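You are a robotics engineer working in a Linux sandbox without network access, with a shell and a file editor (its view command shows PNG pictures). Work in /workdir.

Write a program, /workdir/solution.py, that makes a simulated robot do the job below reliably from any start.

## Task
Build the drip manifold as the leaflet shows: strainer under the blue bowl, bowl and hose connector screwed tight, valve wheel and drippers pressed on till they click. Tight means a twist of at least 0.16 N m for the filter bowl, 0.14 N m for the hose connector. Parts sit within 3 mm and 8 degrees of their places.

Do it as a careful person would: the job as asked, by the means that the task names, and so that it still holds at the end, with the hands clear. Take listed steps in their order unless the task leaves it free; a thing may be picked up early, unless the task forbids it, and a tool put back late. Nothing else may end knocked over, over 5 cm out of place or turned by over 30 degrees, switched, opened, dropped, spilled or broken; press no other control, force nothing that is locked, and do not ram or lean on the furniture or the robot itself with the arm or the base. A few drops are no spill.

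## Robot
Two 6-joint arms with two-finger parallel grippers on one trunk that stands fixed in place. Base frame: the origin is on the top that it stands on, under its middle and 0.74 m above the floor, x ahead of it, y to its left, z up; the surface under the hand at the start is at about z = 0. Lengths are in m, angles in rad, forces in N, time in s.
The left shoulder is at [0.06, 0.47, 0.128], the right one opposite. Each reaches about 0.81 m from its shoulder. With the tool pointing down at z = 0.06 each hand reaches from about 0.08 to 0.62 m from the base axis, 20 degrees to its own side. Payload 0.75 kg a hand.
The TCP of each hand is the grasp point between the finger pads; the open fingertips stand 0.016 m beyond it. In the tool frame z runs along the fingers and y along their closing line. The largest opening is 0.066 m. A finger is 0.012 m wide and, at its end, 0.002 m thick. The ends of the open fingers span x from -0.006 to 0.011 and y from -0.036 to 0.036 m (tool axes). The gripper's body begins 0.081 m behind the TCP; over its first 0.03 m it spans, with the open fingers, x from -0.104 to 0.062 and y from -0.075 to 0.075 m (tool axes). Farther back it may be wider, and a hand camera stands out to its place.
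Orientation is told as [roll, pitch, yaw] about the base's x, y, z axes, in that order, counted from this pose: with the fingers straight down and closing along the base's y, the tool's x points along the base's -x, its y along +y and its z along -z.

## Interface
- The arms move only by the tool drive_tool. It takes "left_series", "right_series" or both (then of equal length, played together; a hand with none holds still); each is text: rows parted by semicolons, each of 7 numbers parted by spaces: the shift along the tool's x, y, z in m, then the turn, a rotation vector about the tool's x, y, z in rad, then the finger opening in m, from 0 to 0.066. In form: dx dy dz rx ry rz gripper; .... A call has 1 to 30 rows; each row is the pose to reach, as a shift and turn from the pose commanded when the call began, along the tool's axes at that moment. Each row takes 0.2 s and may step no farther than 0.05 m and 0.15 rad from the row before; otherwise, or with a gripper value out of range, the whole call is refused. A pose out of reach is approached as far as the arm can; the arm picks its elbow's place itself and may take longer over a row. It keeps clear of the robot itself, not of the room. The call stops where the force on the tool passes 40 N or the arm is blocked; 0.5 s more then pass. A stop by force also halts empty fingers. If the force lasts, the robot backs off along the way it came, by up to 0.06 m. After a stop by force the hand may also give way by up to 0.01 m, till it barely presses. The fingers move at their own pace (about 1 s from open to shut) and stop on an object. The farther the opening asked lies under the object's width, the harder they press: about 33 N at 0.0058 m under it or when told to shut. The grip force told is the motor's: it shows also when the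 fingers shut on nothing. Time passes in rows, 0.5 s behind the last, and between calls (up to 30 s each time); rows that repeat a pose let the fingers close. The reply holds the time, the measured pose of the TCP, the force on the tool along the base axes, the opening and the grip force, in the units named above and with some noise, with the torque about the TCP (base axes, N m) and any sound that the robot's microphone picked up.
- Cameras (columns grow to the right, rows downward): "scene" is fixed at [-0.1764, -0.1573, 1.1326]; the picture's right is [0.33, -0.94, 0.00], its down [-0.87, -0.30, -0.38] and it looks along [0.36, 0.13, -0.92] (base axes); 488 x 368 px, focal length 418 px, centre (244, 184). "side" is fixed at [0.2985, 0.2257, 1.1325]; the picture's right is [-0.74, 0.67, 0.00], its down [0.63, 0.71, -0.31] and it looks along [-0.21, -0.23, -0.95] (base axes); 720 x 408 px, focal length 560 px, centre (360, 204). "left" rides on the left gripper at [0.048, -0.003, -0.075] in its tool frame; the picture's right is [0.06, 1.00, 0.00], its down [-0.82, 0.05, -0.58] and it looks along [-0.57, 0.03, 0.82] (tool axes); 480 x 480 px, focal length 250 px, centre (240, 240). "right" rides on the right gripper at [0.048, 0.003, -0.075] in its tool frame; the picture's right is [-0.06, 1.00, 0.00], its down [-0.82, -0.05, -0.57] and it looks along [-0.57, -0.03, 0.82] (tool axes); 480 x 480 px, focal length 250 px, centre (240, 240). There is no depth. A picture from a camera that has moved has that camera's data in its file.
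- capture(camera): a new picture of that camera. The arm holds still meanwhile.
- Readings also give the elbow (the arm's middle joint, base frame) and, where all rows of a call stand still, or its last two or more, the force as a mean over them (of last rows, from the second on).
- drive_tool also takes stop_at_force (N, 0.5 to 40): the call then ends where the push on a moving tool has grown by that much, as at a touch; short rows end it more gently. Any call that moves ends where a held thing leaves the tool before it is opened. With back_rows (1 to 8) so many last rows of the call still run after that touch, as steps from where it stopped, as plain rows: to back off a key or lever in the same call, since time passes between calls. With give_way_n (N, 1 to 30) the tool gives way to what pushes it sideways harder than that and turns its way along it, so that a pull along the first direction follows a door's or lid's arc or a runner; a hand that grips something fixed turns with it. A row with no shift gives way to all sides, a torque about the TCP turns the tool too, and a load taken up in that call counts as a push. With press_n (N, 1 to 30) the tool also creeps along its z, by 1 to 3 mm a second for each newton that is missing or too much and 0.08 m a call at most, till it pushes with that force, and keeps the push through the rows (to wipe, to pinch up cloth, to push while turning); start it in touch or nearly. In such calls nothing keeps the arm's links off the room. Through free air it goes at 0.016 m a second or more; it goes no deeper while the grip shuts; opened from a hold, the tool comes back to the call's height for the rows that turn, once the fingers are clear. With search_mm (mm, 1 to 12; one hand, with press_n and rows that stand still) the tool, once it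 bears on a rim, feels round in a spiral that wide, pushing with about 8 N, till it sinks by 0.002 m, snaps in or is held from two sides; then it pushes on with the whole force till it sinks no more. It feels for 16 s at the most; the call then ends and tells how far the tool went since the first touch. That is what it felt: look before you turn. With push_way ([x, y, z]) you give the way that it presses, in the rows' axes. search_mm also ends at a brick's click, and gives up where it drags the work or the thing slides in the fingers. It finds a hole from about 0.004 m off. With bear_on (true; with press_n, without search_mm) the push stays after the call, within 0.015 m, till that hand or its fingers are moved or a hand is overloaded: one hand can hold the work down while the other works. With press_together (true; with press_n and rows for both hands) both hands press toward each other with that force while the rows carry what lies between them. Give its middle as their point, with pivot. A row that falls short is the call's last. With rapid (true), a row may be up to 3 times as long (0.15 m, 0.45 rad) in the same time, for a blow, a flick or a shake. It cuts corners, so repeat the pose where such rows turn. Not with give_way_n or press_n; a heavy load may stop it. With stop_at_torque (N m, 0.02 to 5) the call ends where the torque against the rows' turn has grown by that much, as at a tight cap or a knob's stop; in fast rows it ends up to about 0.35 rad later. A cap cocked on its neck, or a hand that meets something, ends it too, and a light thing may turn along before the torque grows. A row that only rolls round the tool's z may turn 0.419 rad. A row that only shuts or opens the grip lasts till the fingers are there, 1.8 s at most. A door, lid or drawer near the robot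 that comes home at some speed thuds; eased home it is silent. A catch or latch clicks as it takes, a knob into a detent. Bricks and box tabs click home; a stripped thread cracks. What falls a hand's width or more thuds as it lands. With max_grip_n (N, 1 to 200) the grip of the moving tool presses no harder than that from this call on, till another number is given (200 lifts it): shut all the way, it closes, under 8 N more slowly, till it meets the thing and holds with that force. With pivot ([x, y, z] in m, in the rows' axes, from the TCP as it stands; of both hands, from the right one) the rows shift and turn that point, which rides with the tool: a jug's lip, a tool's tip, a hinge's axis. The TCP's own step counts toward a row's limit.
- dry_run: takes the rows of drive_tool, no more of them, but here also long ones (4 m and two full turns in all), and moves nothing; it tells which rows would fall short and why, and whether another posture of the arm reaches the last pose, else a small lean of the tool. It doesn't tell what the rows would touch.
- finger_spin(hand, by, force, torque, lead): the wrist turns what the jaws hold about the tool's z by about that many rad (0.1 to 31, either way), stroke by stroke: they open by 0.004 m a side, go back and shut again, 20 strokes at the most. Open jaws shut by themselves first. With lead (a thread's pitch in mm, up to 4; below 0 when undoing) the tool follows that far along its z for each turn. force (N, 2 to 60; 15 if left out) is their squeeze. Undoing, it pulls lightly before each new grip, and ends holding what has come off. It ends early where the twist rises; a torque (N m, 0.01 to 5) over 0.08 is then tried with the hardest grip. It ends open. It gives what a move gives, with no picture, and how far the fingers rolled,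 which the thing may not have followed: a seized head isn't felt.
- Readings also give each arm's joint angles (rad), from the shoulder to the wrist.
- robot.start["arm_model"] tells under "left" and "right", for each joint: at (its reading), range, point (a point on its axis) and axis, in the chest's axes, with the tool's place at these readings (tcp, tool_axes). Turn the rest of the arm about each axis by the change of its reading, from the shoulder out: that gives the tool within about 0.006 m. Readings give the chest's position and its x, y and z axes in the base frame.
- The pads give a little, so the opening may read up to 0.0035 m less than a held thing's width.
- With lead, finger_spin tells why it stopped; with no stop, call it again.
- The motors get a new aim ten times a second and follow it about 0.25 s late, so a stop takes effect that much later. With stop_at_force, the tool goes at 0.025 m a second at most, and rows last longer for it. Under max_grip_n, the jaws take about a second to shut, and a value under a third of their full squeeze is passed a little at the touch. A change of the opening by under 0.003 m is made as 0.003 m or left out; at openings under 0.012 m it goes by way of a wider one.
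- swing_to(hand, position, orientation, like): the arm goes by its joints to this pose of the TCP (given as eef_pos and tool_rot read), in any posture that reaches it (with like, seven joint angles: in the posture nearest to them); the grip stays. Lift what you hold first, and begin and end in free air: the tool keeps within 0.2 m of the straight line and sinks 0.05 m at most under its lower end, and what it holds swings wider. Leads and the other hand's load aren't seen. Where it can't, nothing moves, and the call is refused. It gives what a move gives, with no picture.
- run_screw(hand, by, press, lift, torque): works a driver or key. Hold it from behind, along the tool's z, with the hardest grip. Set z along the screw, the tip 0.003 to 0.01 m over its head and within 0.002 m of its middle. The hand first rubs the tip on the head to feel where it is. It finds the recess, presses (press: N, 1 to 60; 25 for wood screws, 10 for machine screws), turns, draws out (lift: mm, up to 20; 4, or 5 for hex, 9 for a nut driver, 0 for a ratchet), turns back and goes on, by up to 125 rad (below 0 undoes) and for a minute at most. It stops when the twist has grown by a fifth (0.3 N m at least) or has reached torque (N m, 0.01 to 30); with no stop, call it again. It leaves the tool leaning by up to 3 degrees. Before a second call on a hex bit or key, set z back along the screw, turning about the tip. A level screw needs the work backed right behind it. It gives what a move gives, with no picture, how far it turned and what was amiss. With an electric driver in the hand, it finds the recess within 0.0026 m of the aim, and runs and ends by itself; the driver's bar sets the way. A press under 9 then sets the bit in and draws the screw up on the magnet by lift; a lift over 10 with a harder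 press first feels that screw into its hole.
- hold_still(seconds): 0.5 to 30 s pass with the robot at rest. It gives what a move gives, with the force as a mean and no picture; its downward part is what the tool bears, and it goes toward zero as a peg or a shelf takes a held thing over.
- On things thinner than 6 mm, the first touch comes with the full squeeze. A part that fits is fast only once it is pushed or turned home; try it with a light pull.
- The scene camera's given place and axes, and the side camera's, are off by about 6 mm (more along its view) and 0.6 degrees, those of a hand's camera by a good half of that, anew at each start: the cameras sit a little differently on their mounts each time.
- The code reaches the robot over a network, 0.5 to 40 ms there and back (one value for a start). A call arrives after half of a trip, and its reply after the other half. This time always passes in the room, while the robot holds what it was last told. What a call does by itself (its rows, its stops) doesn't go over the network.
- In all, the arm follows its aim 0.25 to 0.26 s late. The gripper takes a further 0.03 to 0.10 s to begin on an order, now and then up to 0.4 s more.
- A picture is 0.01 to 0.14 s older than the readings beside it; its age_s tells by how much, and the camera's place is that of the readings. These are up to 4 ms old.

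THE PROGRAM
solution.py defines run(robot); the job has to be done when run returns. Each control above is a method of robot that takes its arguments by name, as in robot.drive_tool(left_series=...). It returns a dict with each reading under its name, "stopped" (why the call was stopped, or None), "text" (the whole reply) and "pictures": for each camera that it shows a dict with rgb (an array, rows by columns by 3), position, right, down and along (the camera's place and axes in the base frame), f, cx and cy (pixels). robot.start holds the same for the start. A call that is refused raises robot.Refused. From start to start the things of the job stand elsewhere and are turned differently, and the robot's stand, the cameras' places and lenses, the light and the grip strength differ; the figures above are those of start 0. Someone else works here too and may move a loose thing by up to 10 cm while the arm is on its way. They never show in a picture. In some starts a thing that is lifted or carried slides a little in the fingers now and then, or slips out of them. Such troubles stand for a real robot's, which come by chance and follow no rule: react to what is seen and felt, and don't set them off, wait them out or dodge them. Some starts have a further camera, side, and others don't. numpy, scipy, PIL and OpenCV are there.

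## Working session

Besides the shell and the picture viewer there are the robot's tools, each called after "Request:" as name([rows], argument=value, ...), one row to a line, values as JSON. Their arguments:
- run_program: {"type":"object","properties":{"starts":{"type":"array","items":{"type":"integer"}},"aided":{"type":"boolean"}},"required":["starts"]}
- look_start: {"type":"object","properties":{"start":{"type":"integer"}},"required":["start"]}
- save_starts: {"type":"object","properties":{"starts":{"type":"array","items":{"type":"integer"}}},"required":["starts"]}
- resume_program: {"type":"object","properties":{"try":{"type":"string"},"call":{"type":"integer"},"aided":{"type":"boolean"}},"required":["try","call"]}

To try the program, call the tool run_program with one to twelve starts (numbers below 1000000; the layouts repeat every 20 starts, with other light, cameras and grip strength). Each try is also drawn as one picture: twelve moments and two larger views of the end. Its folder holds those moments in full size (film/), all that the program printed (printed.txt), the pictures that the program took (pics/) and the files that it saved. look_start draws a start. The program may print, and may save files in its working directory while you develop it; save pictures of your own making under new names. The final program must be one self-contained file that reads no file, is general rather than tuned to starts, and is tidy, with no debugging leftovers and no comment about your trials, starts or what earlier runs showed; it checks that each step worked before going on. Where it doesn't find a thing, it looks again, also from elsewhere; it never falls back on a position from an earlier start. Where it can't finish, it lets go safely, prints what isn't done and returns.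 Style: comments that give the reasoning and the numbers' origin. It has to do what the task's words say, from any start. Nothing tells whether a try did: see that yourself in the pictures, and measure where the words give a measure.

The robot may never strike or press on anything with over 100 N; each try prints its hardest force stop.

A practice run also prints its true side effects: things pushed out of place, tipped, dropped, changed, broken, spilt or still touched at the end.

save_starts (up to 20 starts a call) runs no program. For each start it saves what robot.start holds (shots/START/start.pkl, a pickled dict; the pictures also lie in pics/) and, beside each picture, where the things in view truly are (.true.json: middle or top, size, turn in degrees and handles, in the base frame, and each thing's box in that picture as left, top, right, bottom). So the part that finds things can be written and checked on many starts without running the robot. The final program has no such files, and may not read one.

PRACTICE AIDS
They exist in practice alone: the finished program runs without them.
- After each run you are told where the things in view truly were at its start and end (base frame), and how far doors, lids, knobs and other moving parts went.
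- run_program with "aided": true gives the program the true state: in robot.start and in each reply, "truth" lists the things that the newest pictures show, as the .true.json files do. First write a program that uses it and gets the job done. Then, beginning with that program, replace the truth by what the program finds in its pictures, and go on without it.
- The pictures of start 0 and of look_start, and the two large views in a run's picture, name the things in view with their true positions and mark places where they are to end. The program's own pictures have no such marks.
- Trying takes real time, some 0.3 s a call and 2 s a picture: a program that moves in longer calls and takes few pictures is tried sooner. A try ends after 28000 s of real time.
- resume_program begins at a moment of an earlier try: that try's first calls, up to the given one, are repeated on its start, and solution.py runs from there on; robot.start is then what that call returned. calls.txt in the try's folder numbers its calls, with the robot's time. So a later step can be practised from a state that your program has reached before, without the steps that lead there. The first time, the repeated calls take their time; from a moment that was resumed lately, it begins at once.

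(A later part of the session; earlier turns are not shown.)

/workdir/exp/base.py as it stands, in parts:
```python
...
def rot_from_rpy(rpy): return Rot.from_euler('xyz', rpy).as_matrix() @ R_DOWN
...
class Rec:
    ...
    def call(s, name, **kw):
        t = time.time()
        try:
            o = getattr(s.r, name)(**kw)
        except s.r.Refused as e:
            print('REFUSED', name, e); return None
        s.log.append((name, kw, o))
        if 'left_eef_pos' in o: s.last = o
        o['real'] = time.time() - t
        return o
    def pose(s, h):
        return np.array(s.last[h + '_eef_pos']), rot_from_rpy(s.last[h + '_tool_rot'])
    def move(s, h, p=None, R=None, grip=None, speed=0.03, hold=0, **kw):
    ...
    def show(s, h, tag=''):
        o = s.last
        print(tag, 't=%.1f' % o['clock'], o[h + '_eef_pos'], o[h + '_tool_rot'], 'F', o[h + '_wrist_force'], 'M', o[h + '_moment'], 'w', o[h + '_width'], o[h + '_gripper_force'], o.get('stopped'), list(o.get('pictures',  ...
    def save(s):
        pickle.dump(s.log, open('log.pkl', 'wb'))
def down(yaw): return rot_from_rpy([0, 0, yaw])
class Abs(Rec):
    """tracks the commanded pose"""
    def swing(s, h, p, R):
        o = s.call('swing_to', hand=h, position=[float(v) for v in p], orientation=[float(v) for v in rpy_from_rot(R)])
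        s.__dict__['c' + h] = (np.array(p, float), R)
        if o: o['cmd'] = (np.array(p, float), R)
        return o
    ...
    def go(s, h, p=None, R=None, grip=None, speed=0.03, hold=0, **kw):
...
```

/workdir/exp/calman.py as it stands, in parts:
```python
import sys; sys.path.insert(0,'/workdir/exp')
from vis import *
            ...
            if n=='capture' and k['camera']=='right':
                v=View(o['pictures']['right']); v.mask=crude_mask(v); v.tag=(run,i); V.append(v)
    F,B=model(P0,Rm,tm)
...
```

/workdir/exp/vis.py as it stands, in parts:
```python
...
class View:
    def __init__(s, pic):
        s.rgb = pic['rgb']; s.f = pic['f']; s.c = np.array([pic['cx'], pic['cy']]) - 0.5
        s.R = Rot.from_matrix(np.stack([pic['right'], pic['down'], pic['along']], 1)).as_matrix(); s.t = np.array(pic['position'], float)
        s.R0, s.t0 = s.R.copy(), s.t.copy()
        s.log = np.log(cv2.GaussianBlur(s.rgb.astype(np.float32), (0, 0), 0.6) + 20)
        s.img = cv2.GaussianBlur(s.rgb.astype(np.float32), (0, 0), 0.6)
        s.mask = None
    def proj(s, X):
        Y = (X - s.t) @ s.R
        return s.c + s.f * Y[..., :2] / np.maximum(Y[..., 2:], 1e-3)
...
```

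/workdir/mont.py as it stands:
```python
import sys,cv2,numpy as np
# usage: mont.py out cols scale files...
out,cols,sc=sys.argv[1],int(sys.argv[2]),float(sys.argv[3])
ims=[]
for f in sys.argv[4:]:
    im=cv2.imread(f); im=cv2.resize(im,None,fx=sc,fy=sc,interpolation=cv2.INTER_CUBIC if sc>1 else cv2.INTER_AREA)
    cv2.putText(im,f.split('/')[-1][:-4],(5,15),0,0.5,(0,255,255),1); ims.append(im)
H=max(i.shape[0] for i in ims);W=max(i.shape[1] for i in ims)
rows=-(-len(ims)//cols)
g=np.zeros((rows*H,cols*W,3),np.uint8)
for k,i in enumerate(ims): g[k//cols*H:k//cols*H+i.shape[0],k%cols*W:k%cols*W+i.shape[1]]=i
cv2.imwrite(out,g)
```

View /workdir/view/a.png

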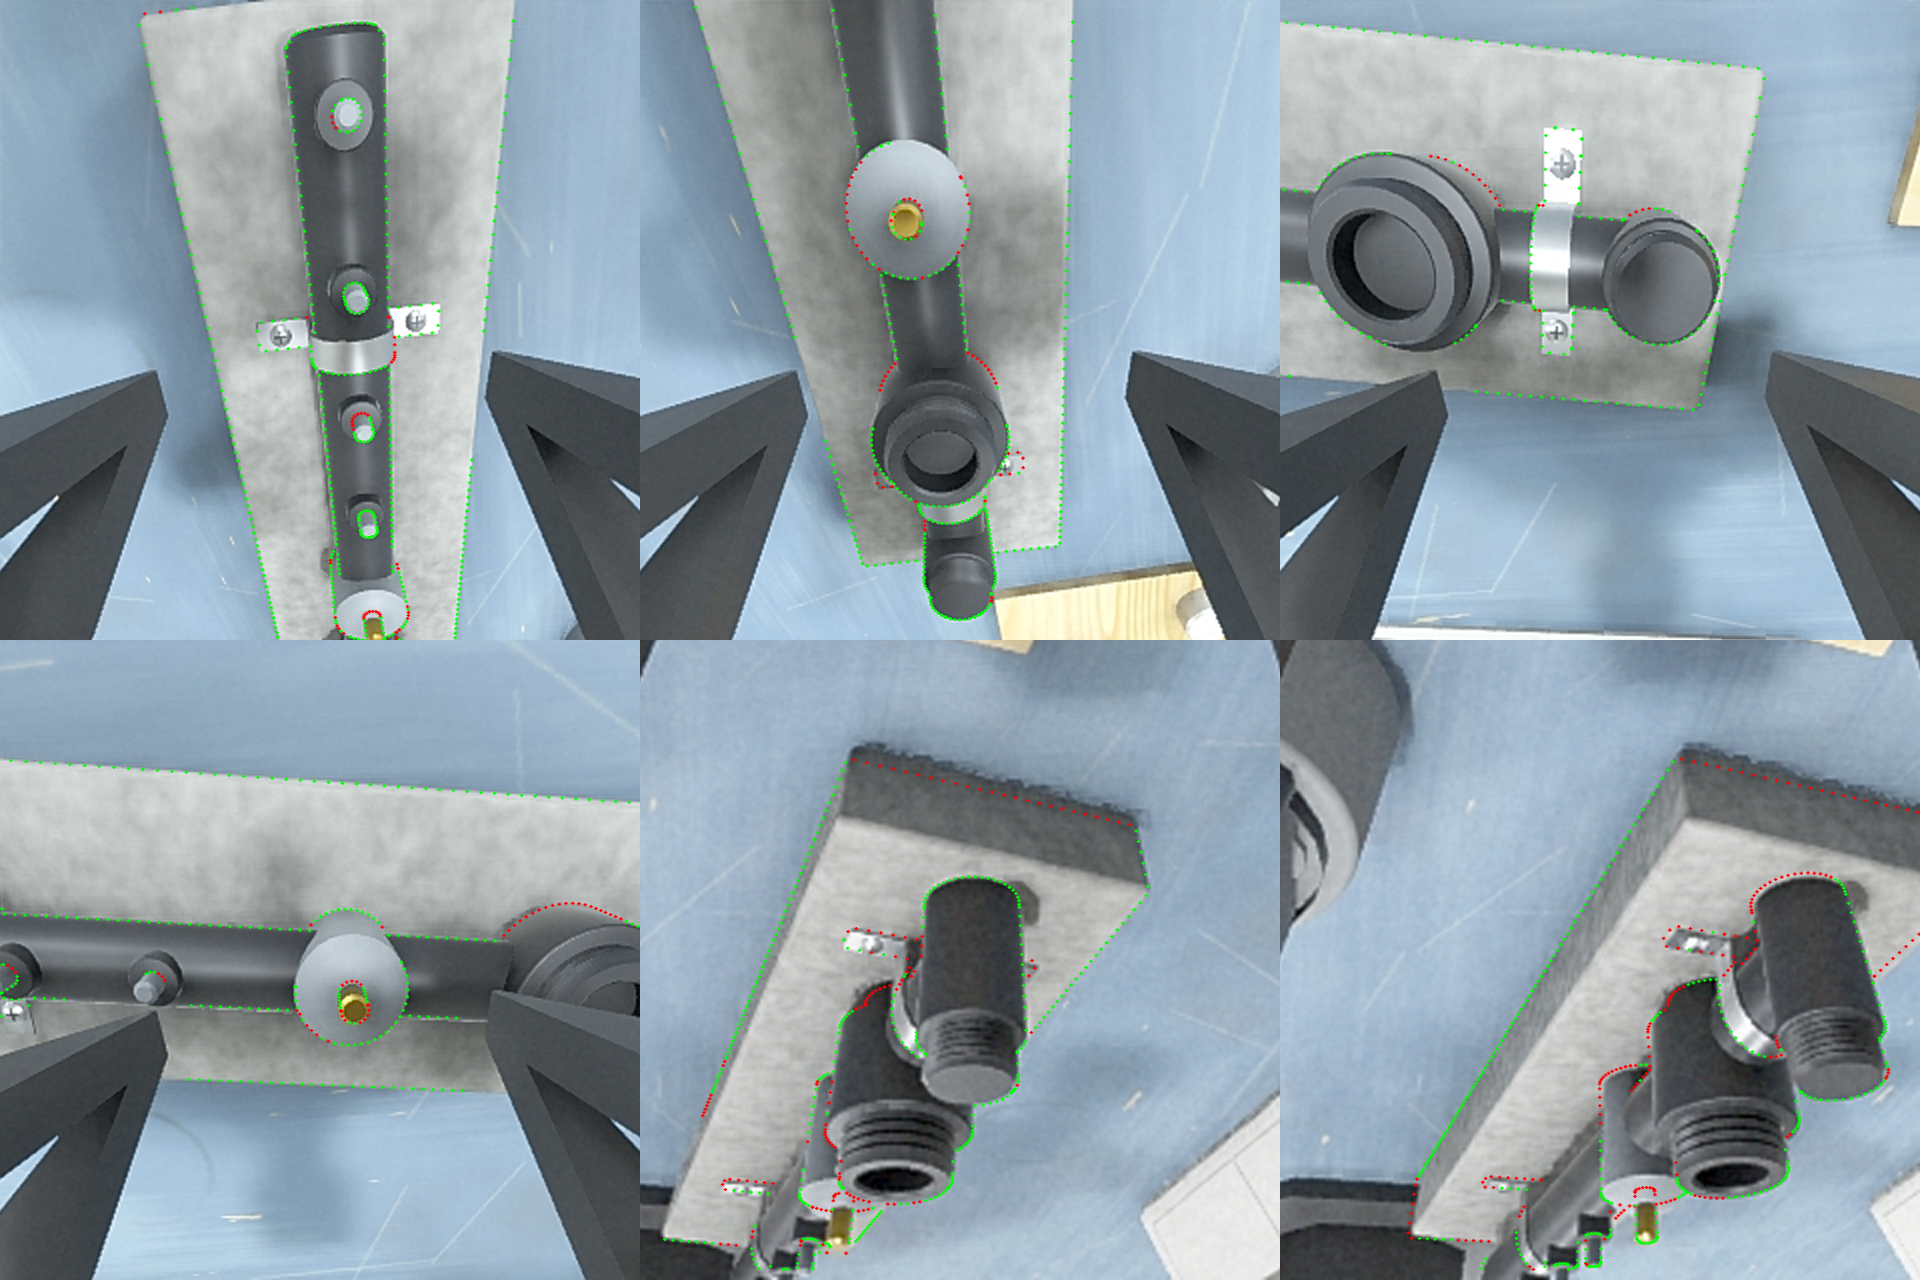

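```bash
cd /workdir; cat > exp/gr.py <<'E'
import sys; sys.path.insert(0,'/workdir/exp')
from vis import *; from base import *
import pickle,json
ims=[]
for s,h in ((7,'right'),(17,'right'),(12,'left'),(4,'right'),(16,'left'),(18,'right')):
    d=pickle.load(open(f'/workdir/shots/{s}/start.pkl','rb'))
    v=View(d['pictures']['side']); p=np.array(d[h+'_eef_pos']); R=rot_from_rpy(d[h+'_tool_rot'])
    c=v.proj(p+R@[0,0,-0.1]); k=0.42*1400/ (v.f*0.42/np.linalg.norm(p-v.t))*1.05
    M=np.array([[k,0,320-k*c[0]],[0,k,320-k*c[1]]])
    im=cv2.warpAffine(((v.rgb/255)**0.55*255).astype(np.uint8),M,(640,640),flags=cv2.INTER_CUBIC)
    pr=lambda X: tuple((v.proj(p+R@np.array(X))*k+M[:,2]).astype(int))
    ax=0 if s in (7,17,16) else 1
    for z in np.arange(-0.24,0.03,0.04):
        for a in np.arange(-0.16,0.13,0.04):
            X=[0,0,z]; X[ax]=a
            cv2.circle(im,pr(X),2 if abs(a)+abs(z)>1e-6 else 4,(255,0,0) if abs(a)>1e-6 else (0,255,0),-1)
    cv2.putText(im,f'{s} grid 4cm in {"xy"[ax]}z',(5,20),0,0.7,(255,255,0),2)
    ims.append(im)
cv2.imwrite('/workdir/view/a.png',np.vstack([np.hstack(ims[:3]),np.hstack(ims[3:])])[...,::-1])
E
python3 exp/gr.py
```

```text
(no output)
```

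View /workdir/view/a.png

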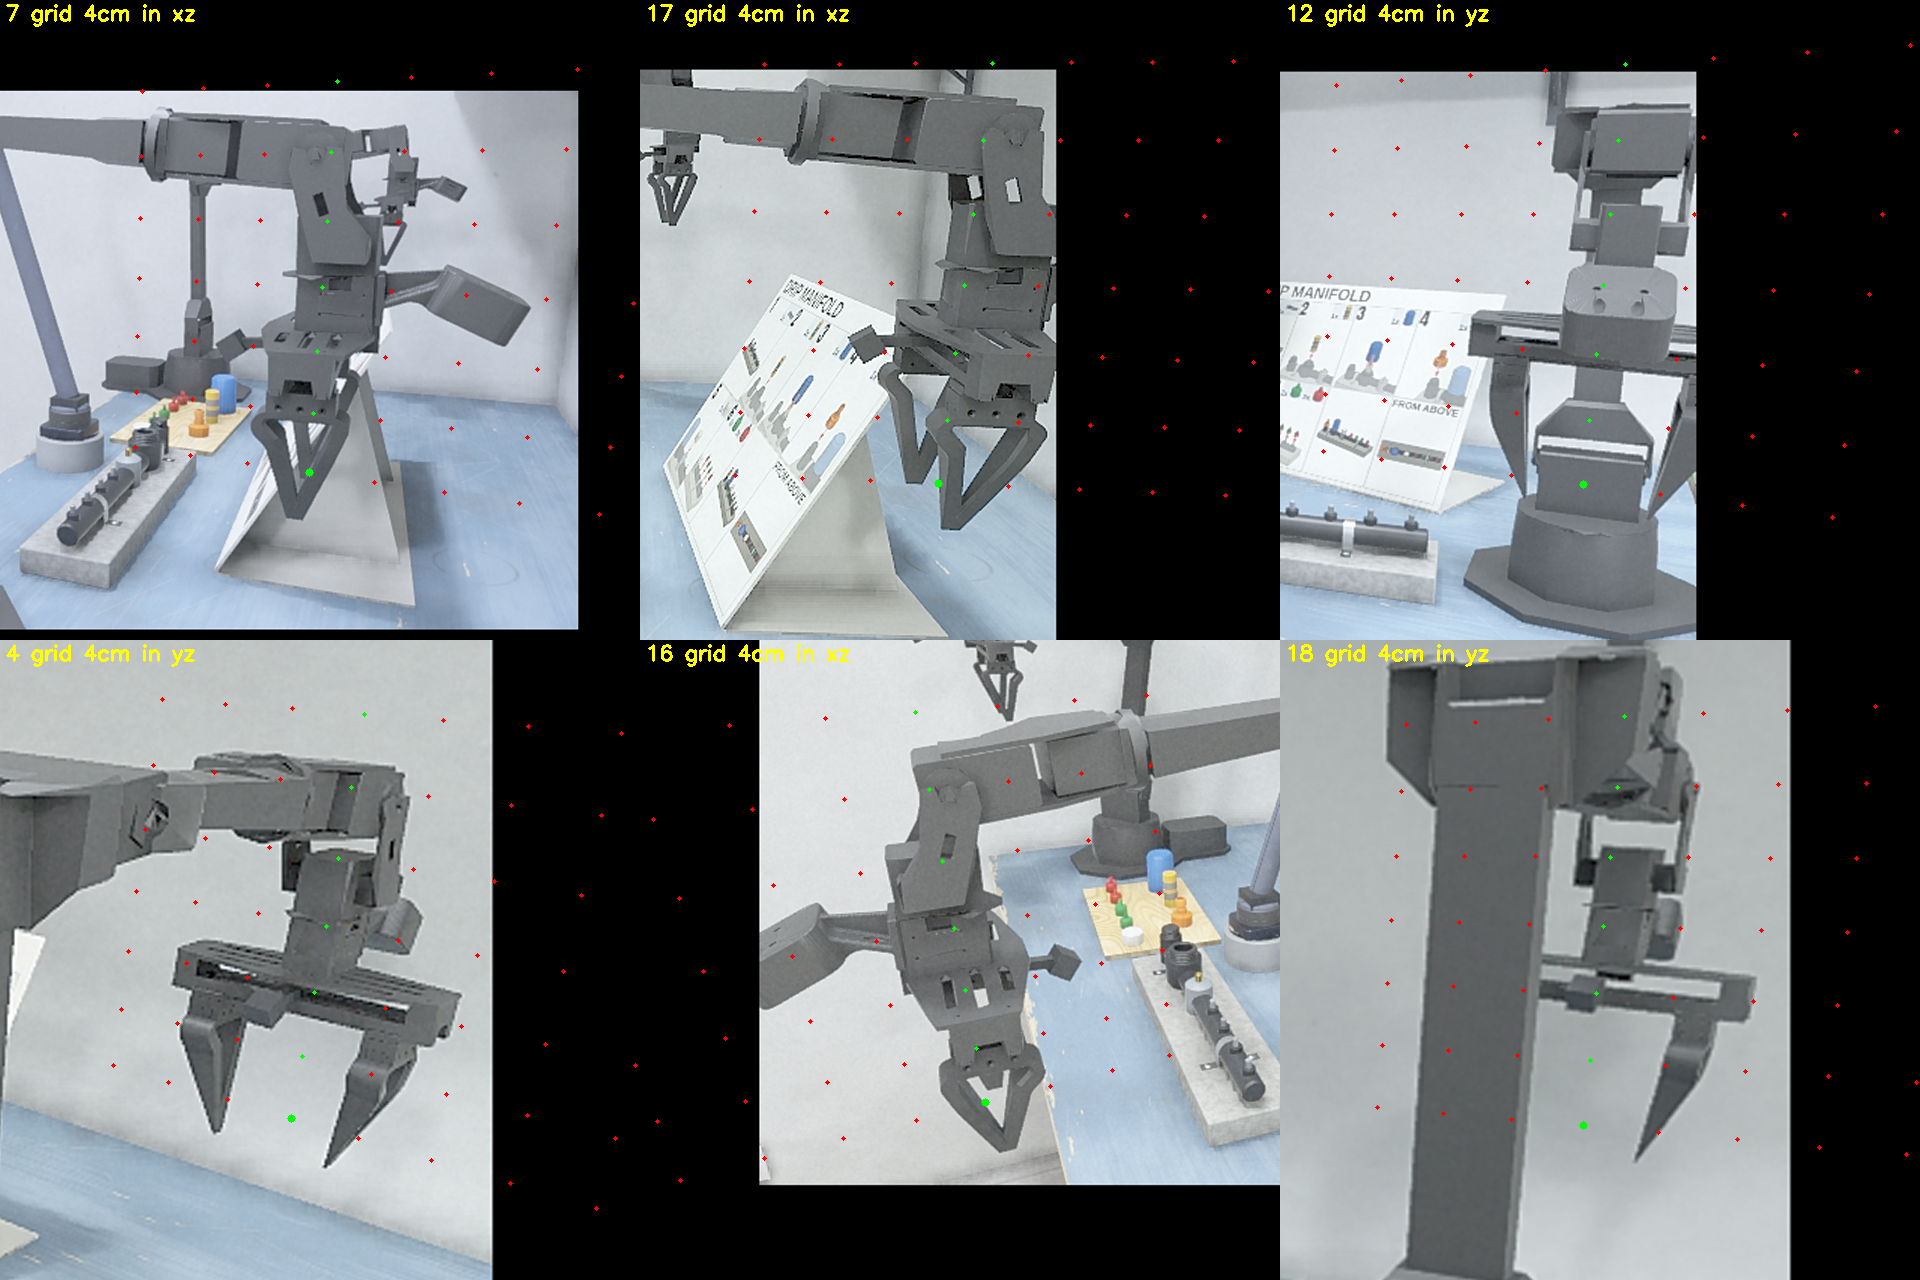

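```bash
cd /workdir; python3 - <<'E'
import sys; sys.path.insert(0,'/workdir/exp')
from vis import *; from base import *
np.set_printoptions(suppress=True,linewidth=200,precision=4)
for s in (0,1,2,3):
  d=pickle.load(open(f'shots/{s}/start.pkl','rb'))
  for h in ('left','right'):
    v=View(d['pictures'][h]); p=np.array(d[h+'_eef_pos']); R=rot_from_rpy(d[h+'_tool_rot'])
    print(s,h,R.T@(v.t-p),(R.T@v.R).T.round(4).tolist())
d=pickle.load(open(f'shots/0/start.pkl','rb'))
print(d['pictures']['left']['position'],repr(d['pictures']['left']['right'][1]))
ims=[]
for s,h in ((0,'left'),(4,'right')):
    d=pickle.load(open(f'shots/{s}/start.pkl','rb'))
    im=cv2.resize(((d['pictures'][h]['rgb'][140:]/255)**0.5*255).astype(np.uint8),None,fx=3,fy=3,interpolation=cv2.INTER_CUBIC)
    ims.append(im)
cv2.imwrite('view/a.png',ims[0][...,::-1])
E
```

```text
0 left [ 0.0479 -0.0031 -0.074 ] [[0.0611, 0.9981, 0.0012], [-0.8167, 0.0506, -0.5749], [-0.5739, 0.0341, 0.8182]]
0 right [ 0.0475  0.004  -0.0756] [[-0.0589, 0.9983, 0.0006], [-0.8172, -0.0479, -0.5744], [-0.5734, -0.0343, 0.8186]]
1 left [ 0.0479 -0.0031 -0.0741] [[0.0612, 0.9981, -0.0007], [-0.8161, 0.0497, -0.5758], [-0.5747, 0.0358, 0.8176]]
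1 right [ 0.0475  0.0038 -0.0755] [[-0.0582, 0.9983, -0.001], [-0.8166, -0.0482, -0.5752], [-0.5743, -0.0327, 0.818]]
2 left [ 0.0479 -0.0028 -0.074 ] [[0.0595, 0.9982, 0.0], [-0.8157, 0.0486, -0.5765], [-0.5754, 0.0343, 0.8171]]
2 right [ 0.0475  0.0037 -0.0757] [[-0.0596, 0.9982, -0.0008], [-0.8162, -0.0492, -0.5756], [-0.5746, -0.0337, 0.8177]]
3 left [ 0.048  -0.0031 -0.074 ] [[0.0605, 0.9982, -0.0008], [-0.8172, 0.049, -0.5743], [-0.5732, 0.0354, 0.8187]]
3 right [ 0.0475  0.0039 -0.0754] [[-0.0601, 0.9982, -0.0021], [-0.8172, -0.0504, -0.5741], [-0.5732, -0.0328, 0.8188]]
[0.2622 0.4432 0.4169] np.float64(0.9982)
```

View /workdir/view/a.png

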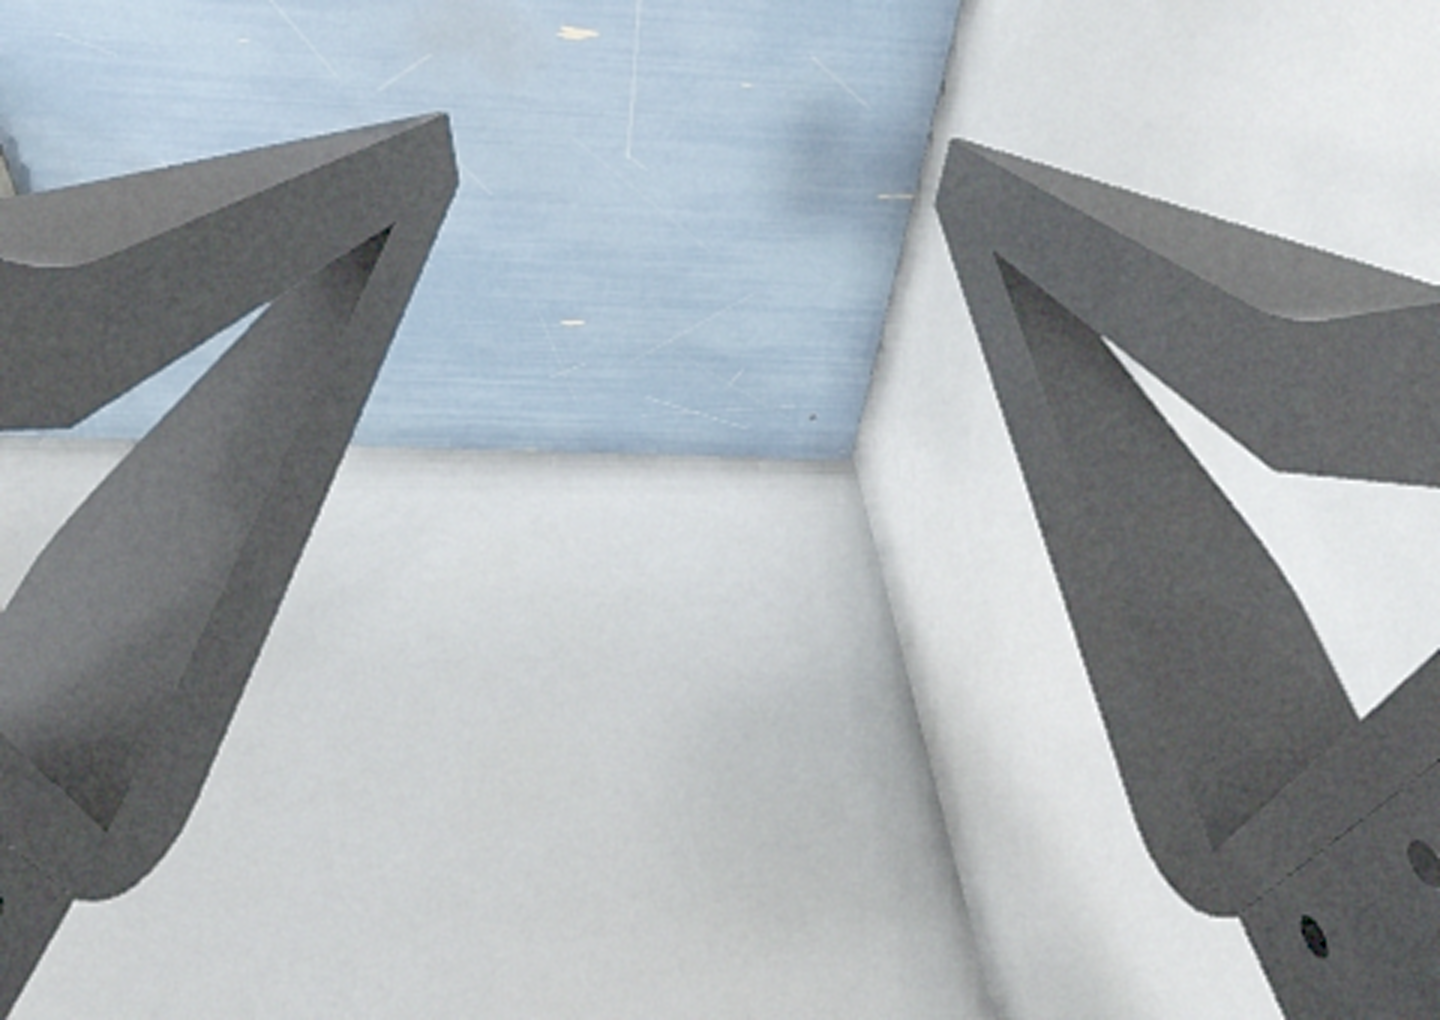

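```bash
cd /workdir; cat >> exp/base.py <<'E'
def tilted(yaw, t): return down(yaw) @ Rot.from_rotvec([0, t, 0]).as_matrix()
E
cat > exp/e3.py <<'E'
def run(robot):
    r = Abs(robot)
    try:
        for h,p in (('right',[0.3,-0.42,0.12]),('left',[0.33,0.38,0.14])):
            r.swing(h, p, tilted(0,0.5)); r.show(h)
            for g in (0.066,0.046,0.03,0.018,0.0,0.066):
                r.go(h,grip=g,hold=3); r.show(h,g); r.call('capture', camera=h)
        h='left'
        r.go(h,[0.2,0.25,0.16],tilted(-1.0,0.5))
        for p, y, t in (([0.15,0.26,0.12],-1.2,0.55),([0.146,0.213,0.1],-1.3,0.5),([0.14,0.138,0.08],-1.4,0.4),([0.14,0.2,0.1],-1.4,0.1),([0.07,0.12,0.06],-1.4,0.2),([0.06,0.16,0.06],-1.57,0.3),
                  ([0.065,0.23,0.07],-1.57,0.5),([0.07,0.29,0.07],-1.57,0.6),([0.08,0.2,0.1],-0.5,0.0),([0.07,0.15,0.09],0.2,0.0),([0.1,0.17,0.11],0.9,0.0),([0.13,0.1,0.1],1.4,0.0),([0.15,0.12,0.1],1.4,-0.3),([0.17,0.18,0.12],2.4,0)):
            r.go(h, p, tilted(y,t)); r.show(h, p); print(r.last['left_elbow'],r.last['left_joint angles'])
            r.call('capture', camera=h)
    finally:
        r.save()
E
cat exp/base.py exp/e3.py > solution.py
```

```text
(no output)
```

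Request:
run_program(starts=[0], aided=true)

```text
start 0: the program ran to its end; ended at 43 s after 55 calls; force stops 0; side effects: none; picture: runs/005_start0/film.png
truly, at the start (base frame, m): drip manifold middle [0.16, -0.173, 0.04], turned -98.0 degrees; strainer middle [0.146, 0.213, 0.037], turned 86.0 degrees; filter bowl middle [0.151, 0.287, 0.041], turned 86.0 degrees; hose connector middle [0.14, 0.138, 0.03], turned 86.0 degrees; valve wheel middle [0.056, 0.104, 0.018], turned 86.0 degrees; red dripper middle [0.071, 0.308, 0.022], turned 86.0 degrees; green dripper middle [0.063, 0.209, 0.022], turned 86.0 degrees; green dripper middle [0.06, 0.159, 0.022], turned 86.0 degrees; red dripper middle [0.067, 0.259, 0.022], turned 86.0 degrees; manifold leaflet middle [0.469, -0.148, 0.133], turned -95.0 degrees; scrap tray middle [0.23, -0.717, 0.013], turned -89.0 degrees
truly, at the end (base frame, m): drip manifold middle [0.16, -0.173, 0.04], turned -98.0 degrees; strainer middle [0.146, 0.213, 0.037], turned 86.0 degrees; filter bowl middle [0.151, 0.287, 0.041], turned 86.0 degrees; hose connector middle [0.14, 0.138, 0.03], turned 86.0 degrees; valve wheel middle [0.056, 0.104, 0.018], turned 86.0 degrees; red dripper middle [0.071, 0.308, 0.022], turned 86.0 degrees; green dripper middle [0.063, 0.209, 0.022], turned 86.0 degrees; green dripper middle [0.06, 0.159, 0.022], turned 86.0 degrees; red dripper middle [0.067, 0.259, 0.022], turned 86.0 degrees; fittings board middle [0.103, 0.201, 0.005], turned -94.0 degrees; manifold leaflet middle [0.469, -0.148, 0.133], turned -95.0 degrees; scrap tray middle [0.23, -0.717, 0.013], turned -89.0 degrees
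] M [0.09, 0.06, 0.07] w 0.066 0.1 None [] real 0.7
[0.0939, 0.3241, 0.394] [1.342, 0.318, 0.0, 1.723, -0.017, 1.525, -0.049]
[0.14, 0.2, 0.1] t=28.8 [0.1399, 0.1994, 0.0932] [-0.002, 0.131, -1.403] F [0.8, -4.7, 1.1] M [0.07, 0.02, -0.03] w 0.066 0.0 None [] real 0.6
[0.0719, 0.4291, 0.4311] [1.293, -0.056, 0.0, 2.11, -0.014, 1.218, -0.106]
[0.07, 0.12, 0.06] t=30.2 [0.0719, 0.1251, 0.0559] [0.0, 0.211, -1.405] F [-0.6, 5.6, -1.2] M [-0.13, -0.02, -0.02] w 0.066 0.2 None [] real 0.8
[0.0661, 0.3411, 0.405] [1.522, 0.239, 0.0, 1.871, 0.026, 1.241, 0.105]
[0.06, 0.16, 0.06] t=31.1 [0.0604, 0.1599, 0.0489] [-0.002, 0.325, -1.557] F [1.0, -5.5, -1.5] M [-0.1, 0.04, 0.05] w 0.066 0.1 None [] real 0.6
[0.061, 0.344, 0.4071] [1.567, 0.229, 0.0, 1.939, 0.005, 1.3, 0.007]
[0.065, 0.23, 0.07] t=32.3 [0.0634, 0.23, 0.0625] [0.0, 0.517, -1.567] F [-0.3, -5.2, -0.5] M [-0.11, 0.04, 0.05] w 0.066 0.0 None [] real 0.6
[0.0611, 0.3701, 0.4171] [1.56, 0.136, 0.0, 2.082, -0.003, 1.44, -0.007]
[0.07, 0.29, 0.07] t=33.5 [0.0696, 0.2891, 0.0647] [-0.004, 0.618, -1.565] F [0.4, -4.5, -1.4] M [-0.06, 0.0, 0.05] w 0.066 0.0 None [] real 0.6
[0.063, 0.3989, 0.4248] [1.536, 0.04, 0.0, 2.251, -0.016, 1.468, -0.024]
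[0.08, 0.2, 0.1] t=36.0 [0.0798, 0.205, 0.0909] [0.033, 0.024, -0.501] F [0.7, -1.7, -1.7] M [0.12, 0.05, 0.0] w 0.066 0.1 None [] real 1.3
[0.061, 0.46, 0.434] [1.494, -0.162, 0.0, 2.231, 0.003, 1.114, 0.991]
[0.07, 0.15, 0.09] t=37.6 [0.0707, 0.156, 0.0863] [0.017, -0.002, 0.196] F [0.0, 4.9, -0.4] M [0.12, -0.05, -0.06] w 0.066 0.0 None [] real 0.8
[0.0619, 0.416, 0.429] [1.536, -0.019, 0.0, 2.087, 0.003, 1.091, 1.728]
[0.1, 0.17, 0.11] t=39.3 [0.0987, 0.1693, 0.1019] [0.018, -0.016, 0.892] F [-0.6, -4.4, -1.6] M [-0.16, 0.01, 0.0] w 0.066 0.1 None [] real 0.9
[0.065, 0.4329, 0.432] [1.442, -0.073, 0.0, 2.093, 0.002, 1.145, 2.332]
[0.13, 0.1, 0.1] t=40.7 [0.1281, 0.1048, 0.0951] [0.007, -0.013, 1.389] F [-1.4, 5.4, -0.7] M [-0.14, -0.01, -0.04] w 0.066 0.0 None [] real 0.8
[0.0779, 0.371, 0.4171] [1.386, 0.138, 0.0, 1.852, 0.002, 1.164, 2.773]
[0.15, 0.12, 0.1] t=41.9 [0.1468, 0.1236, 0.0958] [0.007, -0.307, 1.398] F [-1.0, 5.9, -1.3] M [-0.09, 0.03, 0.02] w 0.066 0.1 None [] real 0.6
[0.086, 0.3358, 0.4019] [1.382, 0.267, 0.0, 1.698, -0.101, 1.466, 2.805]
[0.17, 0.18, 0.12] t=43.2 [0.158, 0.142, 0.096] [-0.028, -0.231, 1.738] F [1.4, -4.7, 0.3] M [0.04, -0.03, -0.01] w 0.066 0.0 None [] real 0.7
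[0.0891, 0.3609, 0.412] [1.309, 0.182, 0.0, 1.808, -0.049, 1.379, 3.06]
```

```bash
cd /workdir; python3 - <<'E'
import pickle
L=pickle.load(open('runs/005_start0/log.pkl','rb'))
print(L[-2][2]['text'][-600:])
E
python3 mont.py view/a.png 5 0.8 $(ls runs/005_start0/pics/*.png | grep -v 000_ | sed -n '1,5p;13,26p')
```

```text
d out of reach, approached as far as the arm can: row 4 (row 4: joint 6 at its end (1 is at the shoulder); short by 0.009 m and 0.157 rad)
right_eef_pos: [0.3013, -0.4201, 0.1188]
right_tool_rot: [-0.003, 0.497, 0.0]
right_wrist_force: [2.3, 0.1, 2.1]
right_moment: [0.0, -0.03, -0.01]
right_width: 0.0656
right_gripper_force: 0.0
right_joint angles: [0.148, 0.037, 0.0, 1.986, 0.068, 1.611, 0.133]
right_elbow: [0.1301, -0.4599, 0.426]
left joints allow a turn about the tool's z of: [6.109, 0.0]
chest position: [-0.0, -0.0001, 0.128]
chest axes: [[1.0, 0.0, 0.0], [0.0, 1.0, 0.0], [0.0, 0.0, 1.0]]
```

View /workdir/view/a.png

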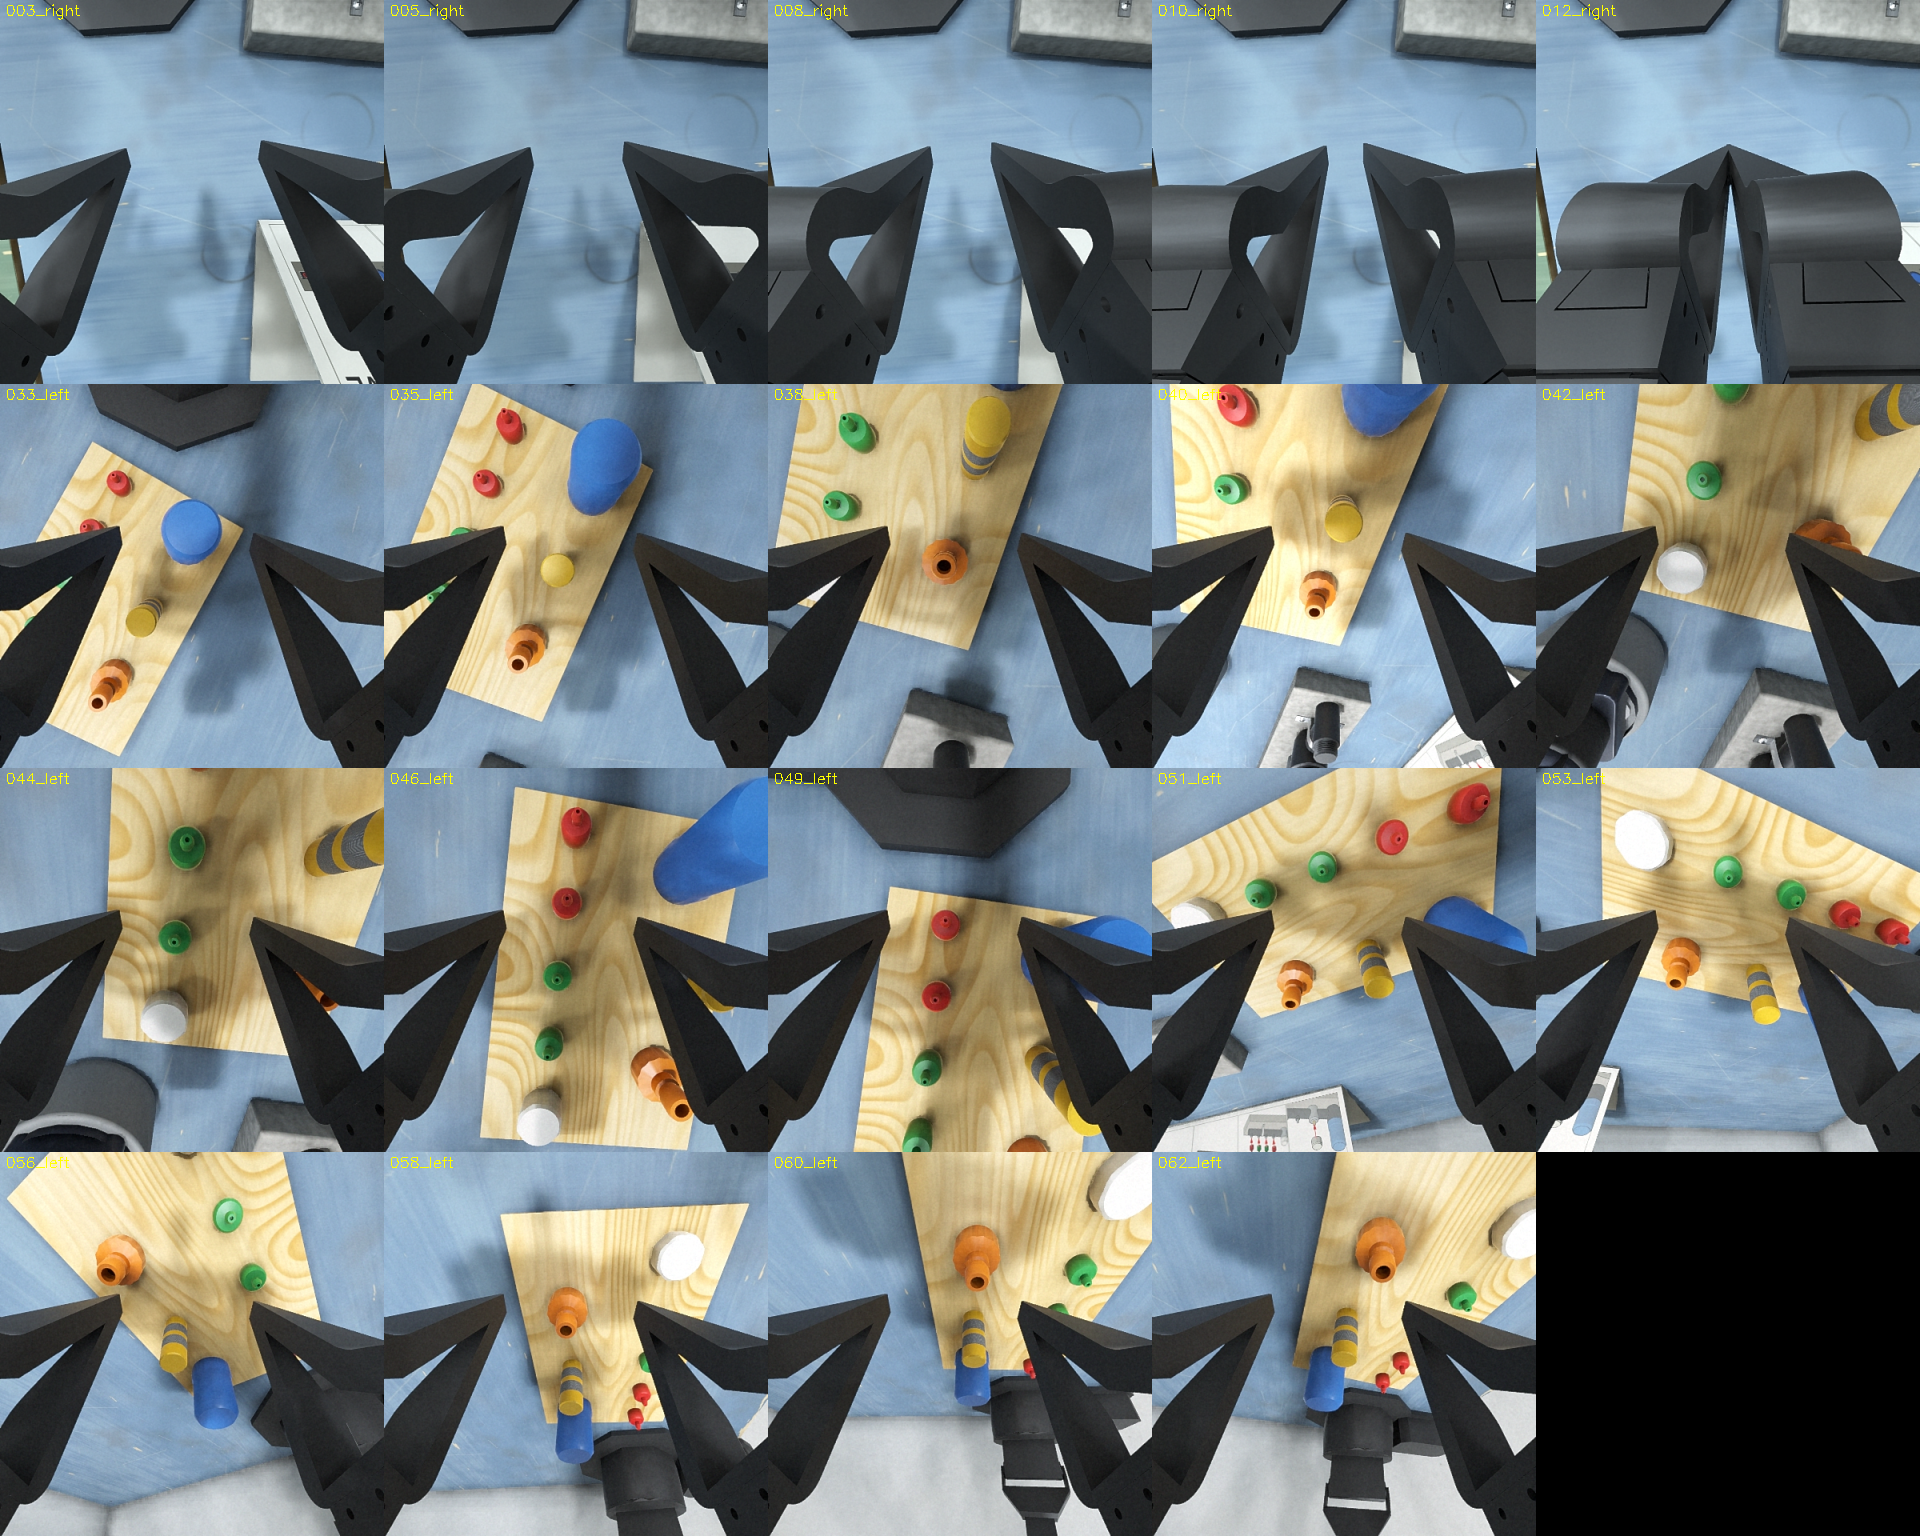

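```bash
cd /workdir; python3 - <<'E'
import sys; sys.path.insert(0,'/workdir/exp')
from vis import *; from base import *
L=pickle.load(open('runs/005_start0/log.pkl','rb'))
ims=[]
for i,(n,k,o) in enumerate(L):
    if n=='capture' and k['camera']=='right':
        print(L[i-1][2]['right_width'])
        ims.append(cv2.resize(((o['pictures']['right']['rgb'][160:,240:]/255)**0.45*255).astype(np.uint8),None,fx=2.5,fy=2.5,interpolation=cv2.INTER_CUBIC))
cv2.imwrite('view/a.png',np.hstack(ims[:3])[...,::-1])
E
```

```text
0.066
0.046
0.0299
0.018
0.0
0.0656
```

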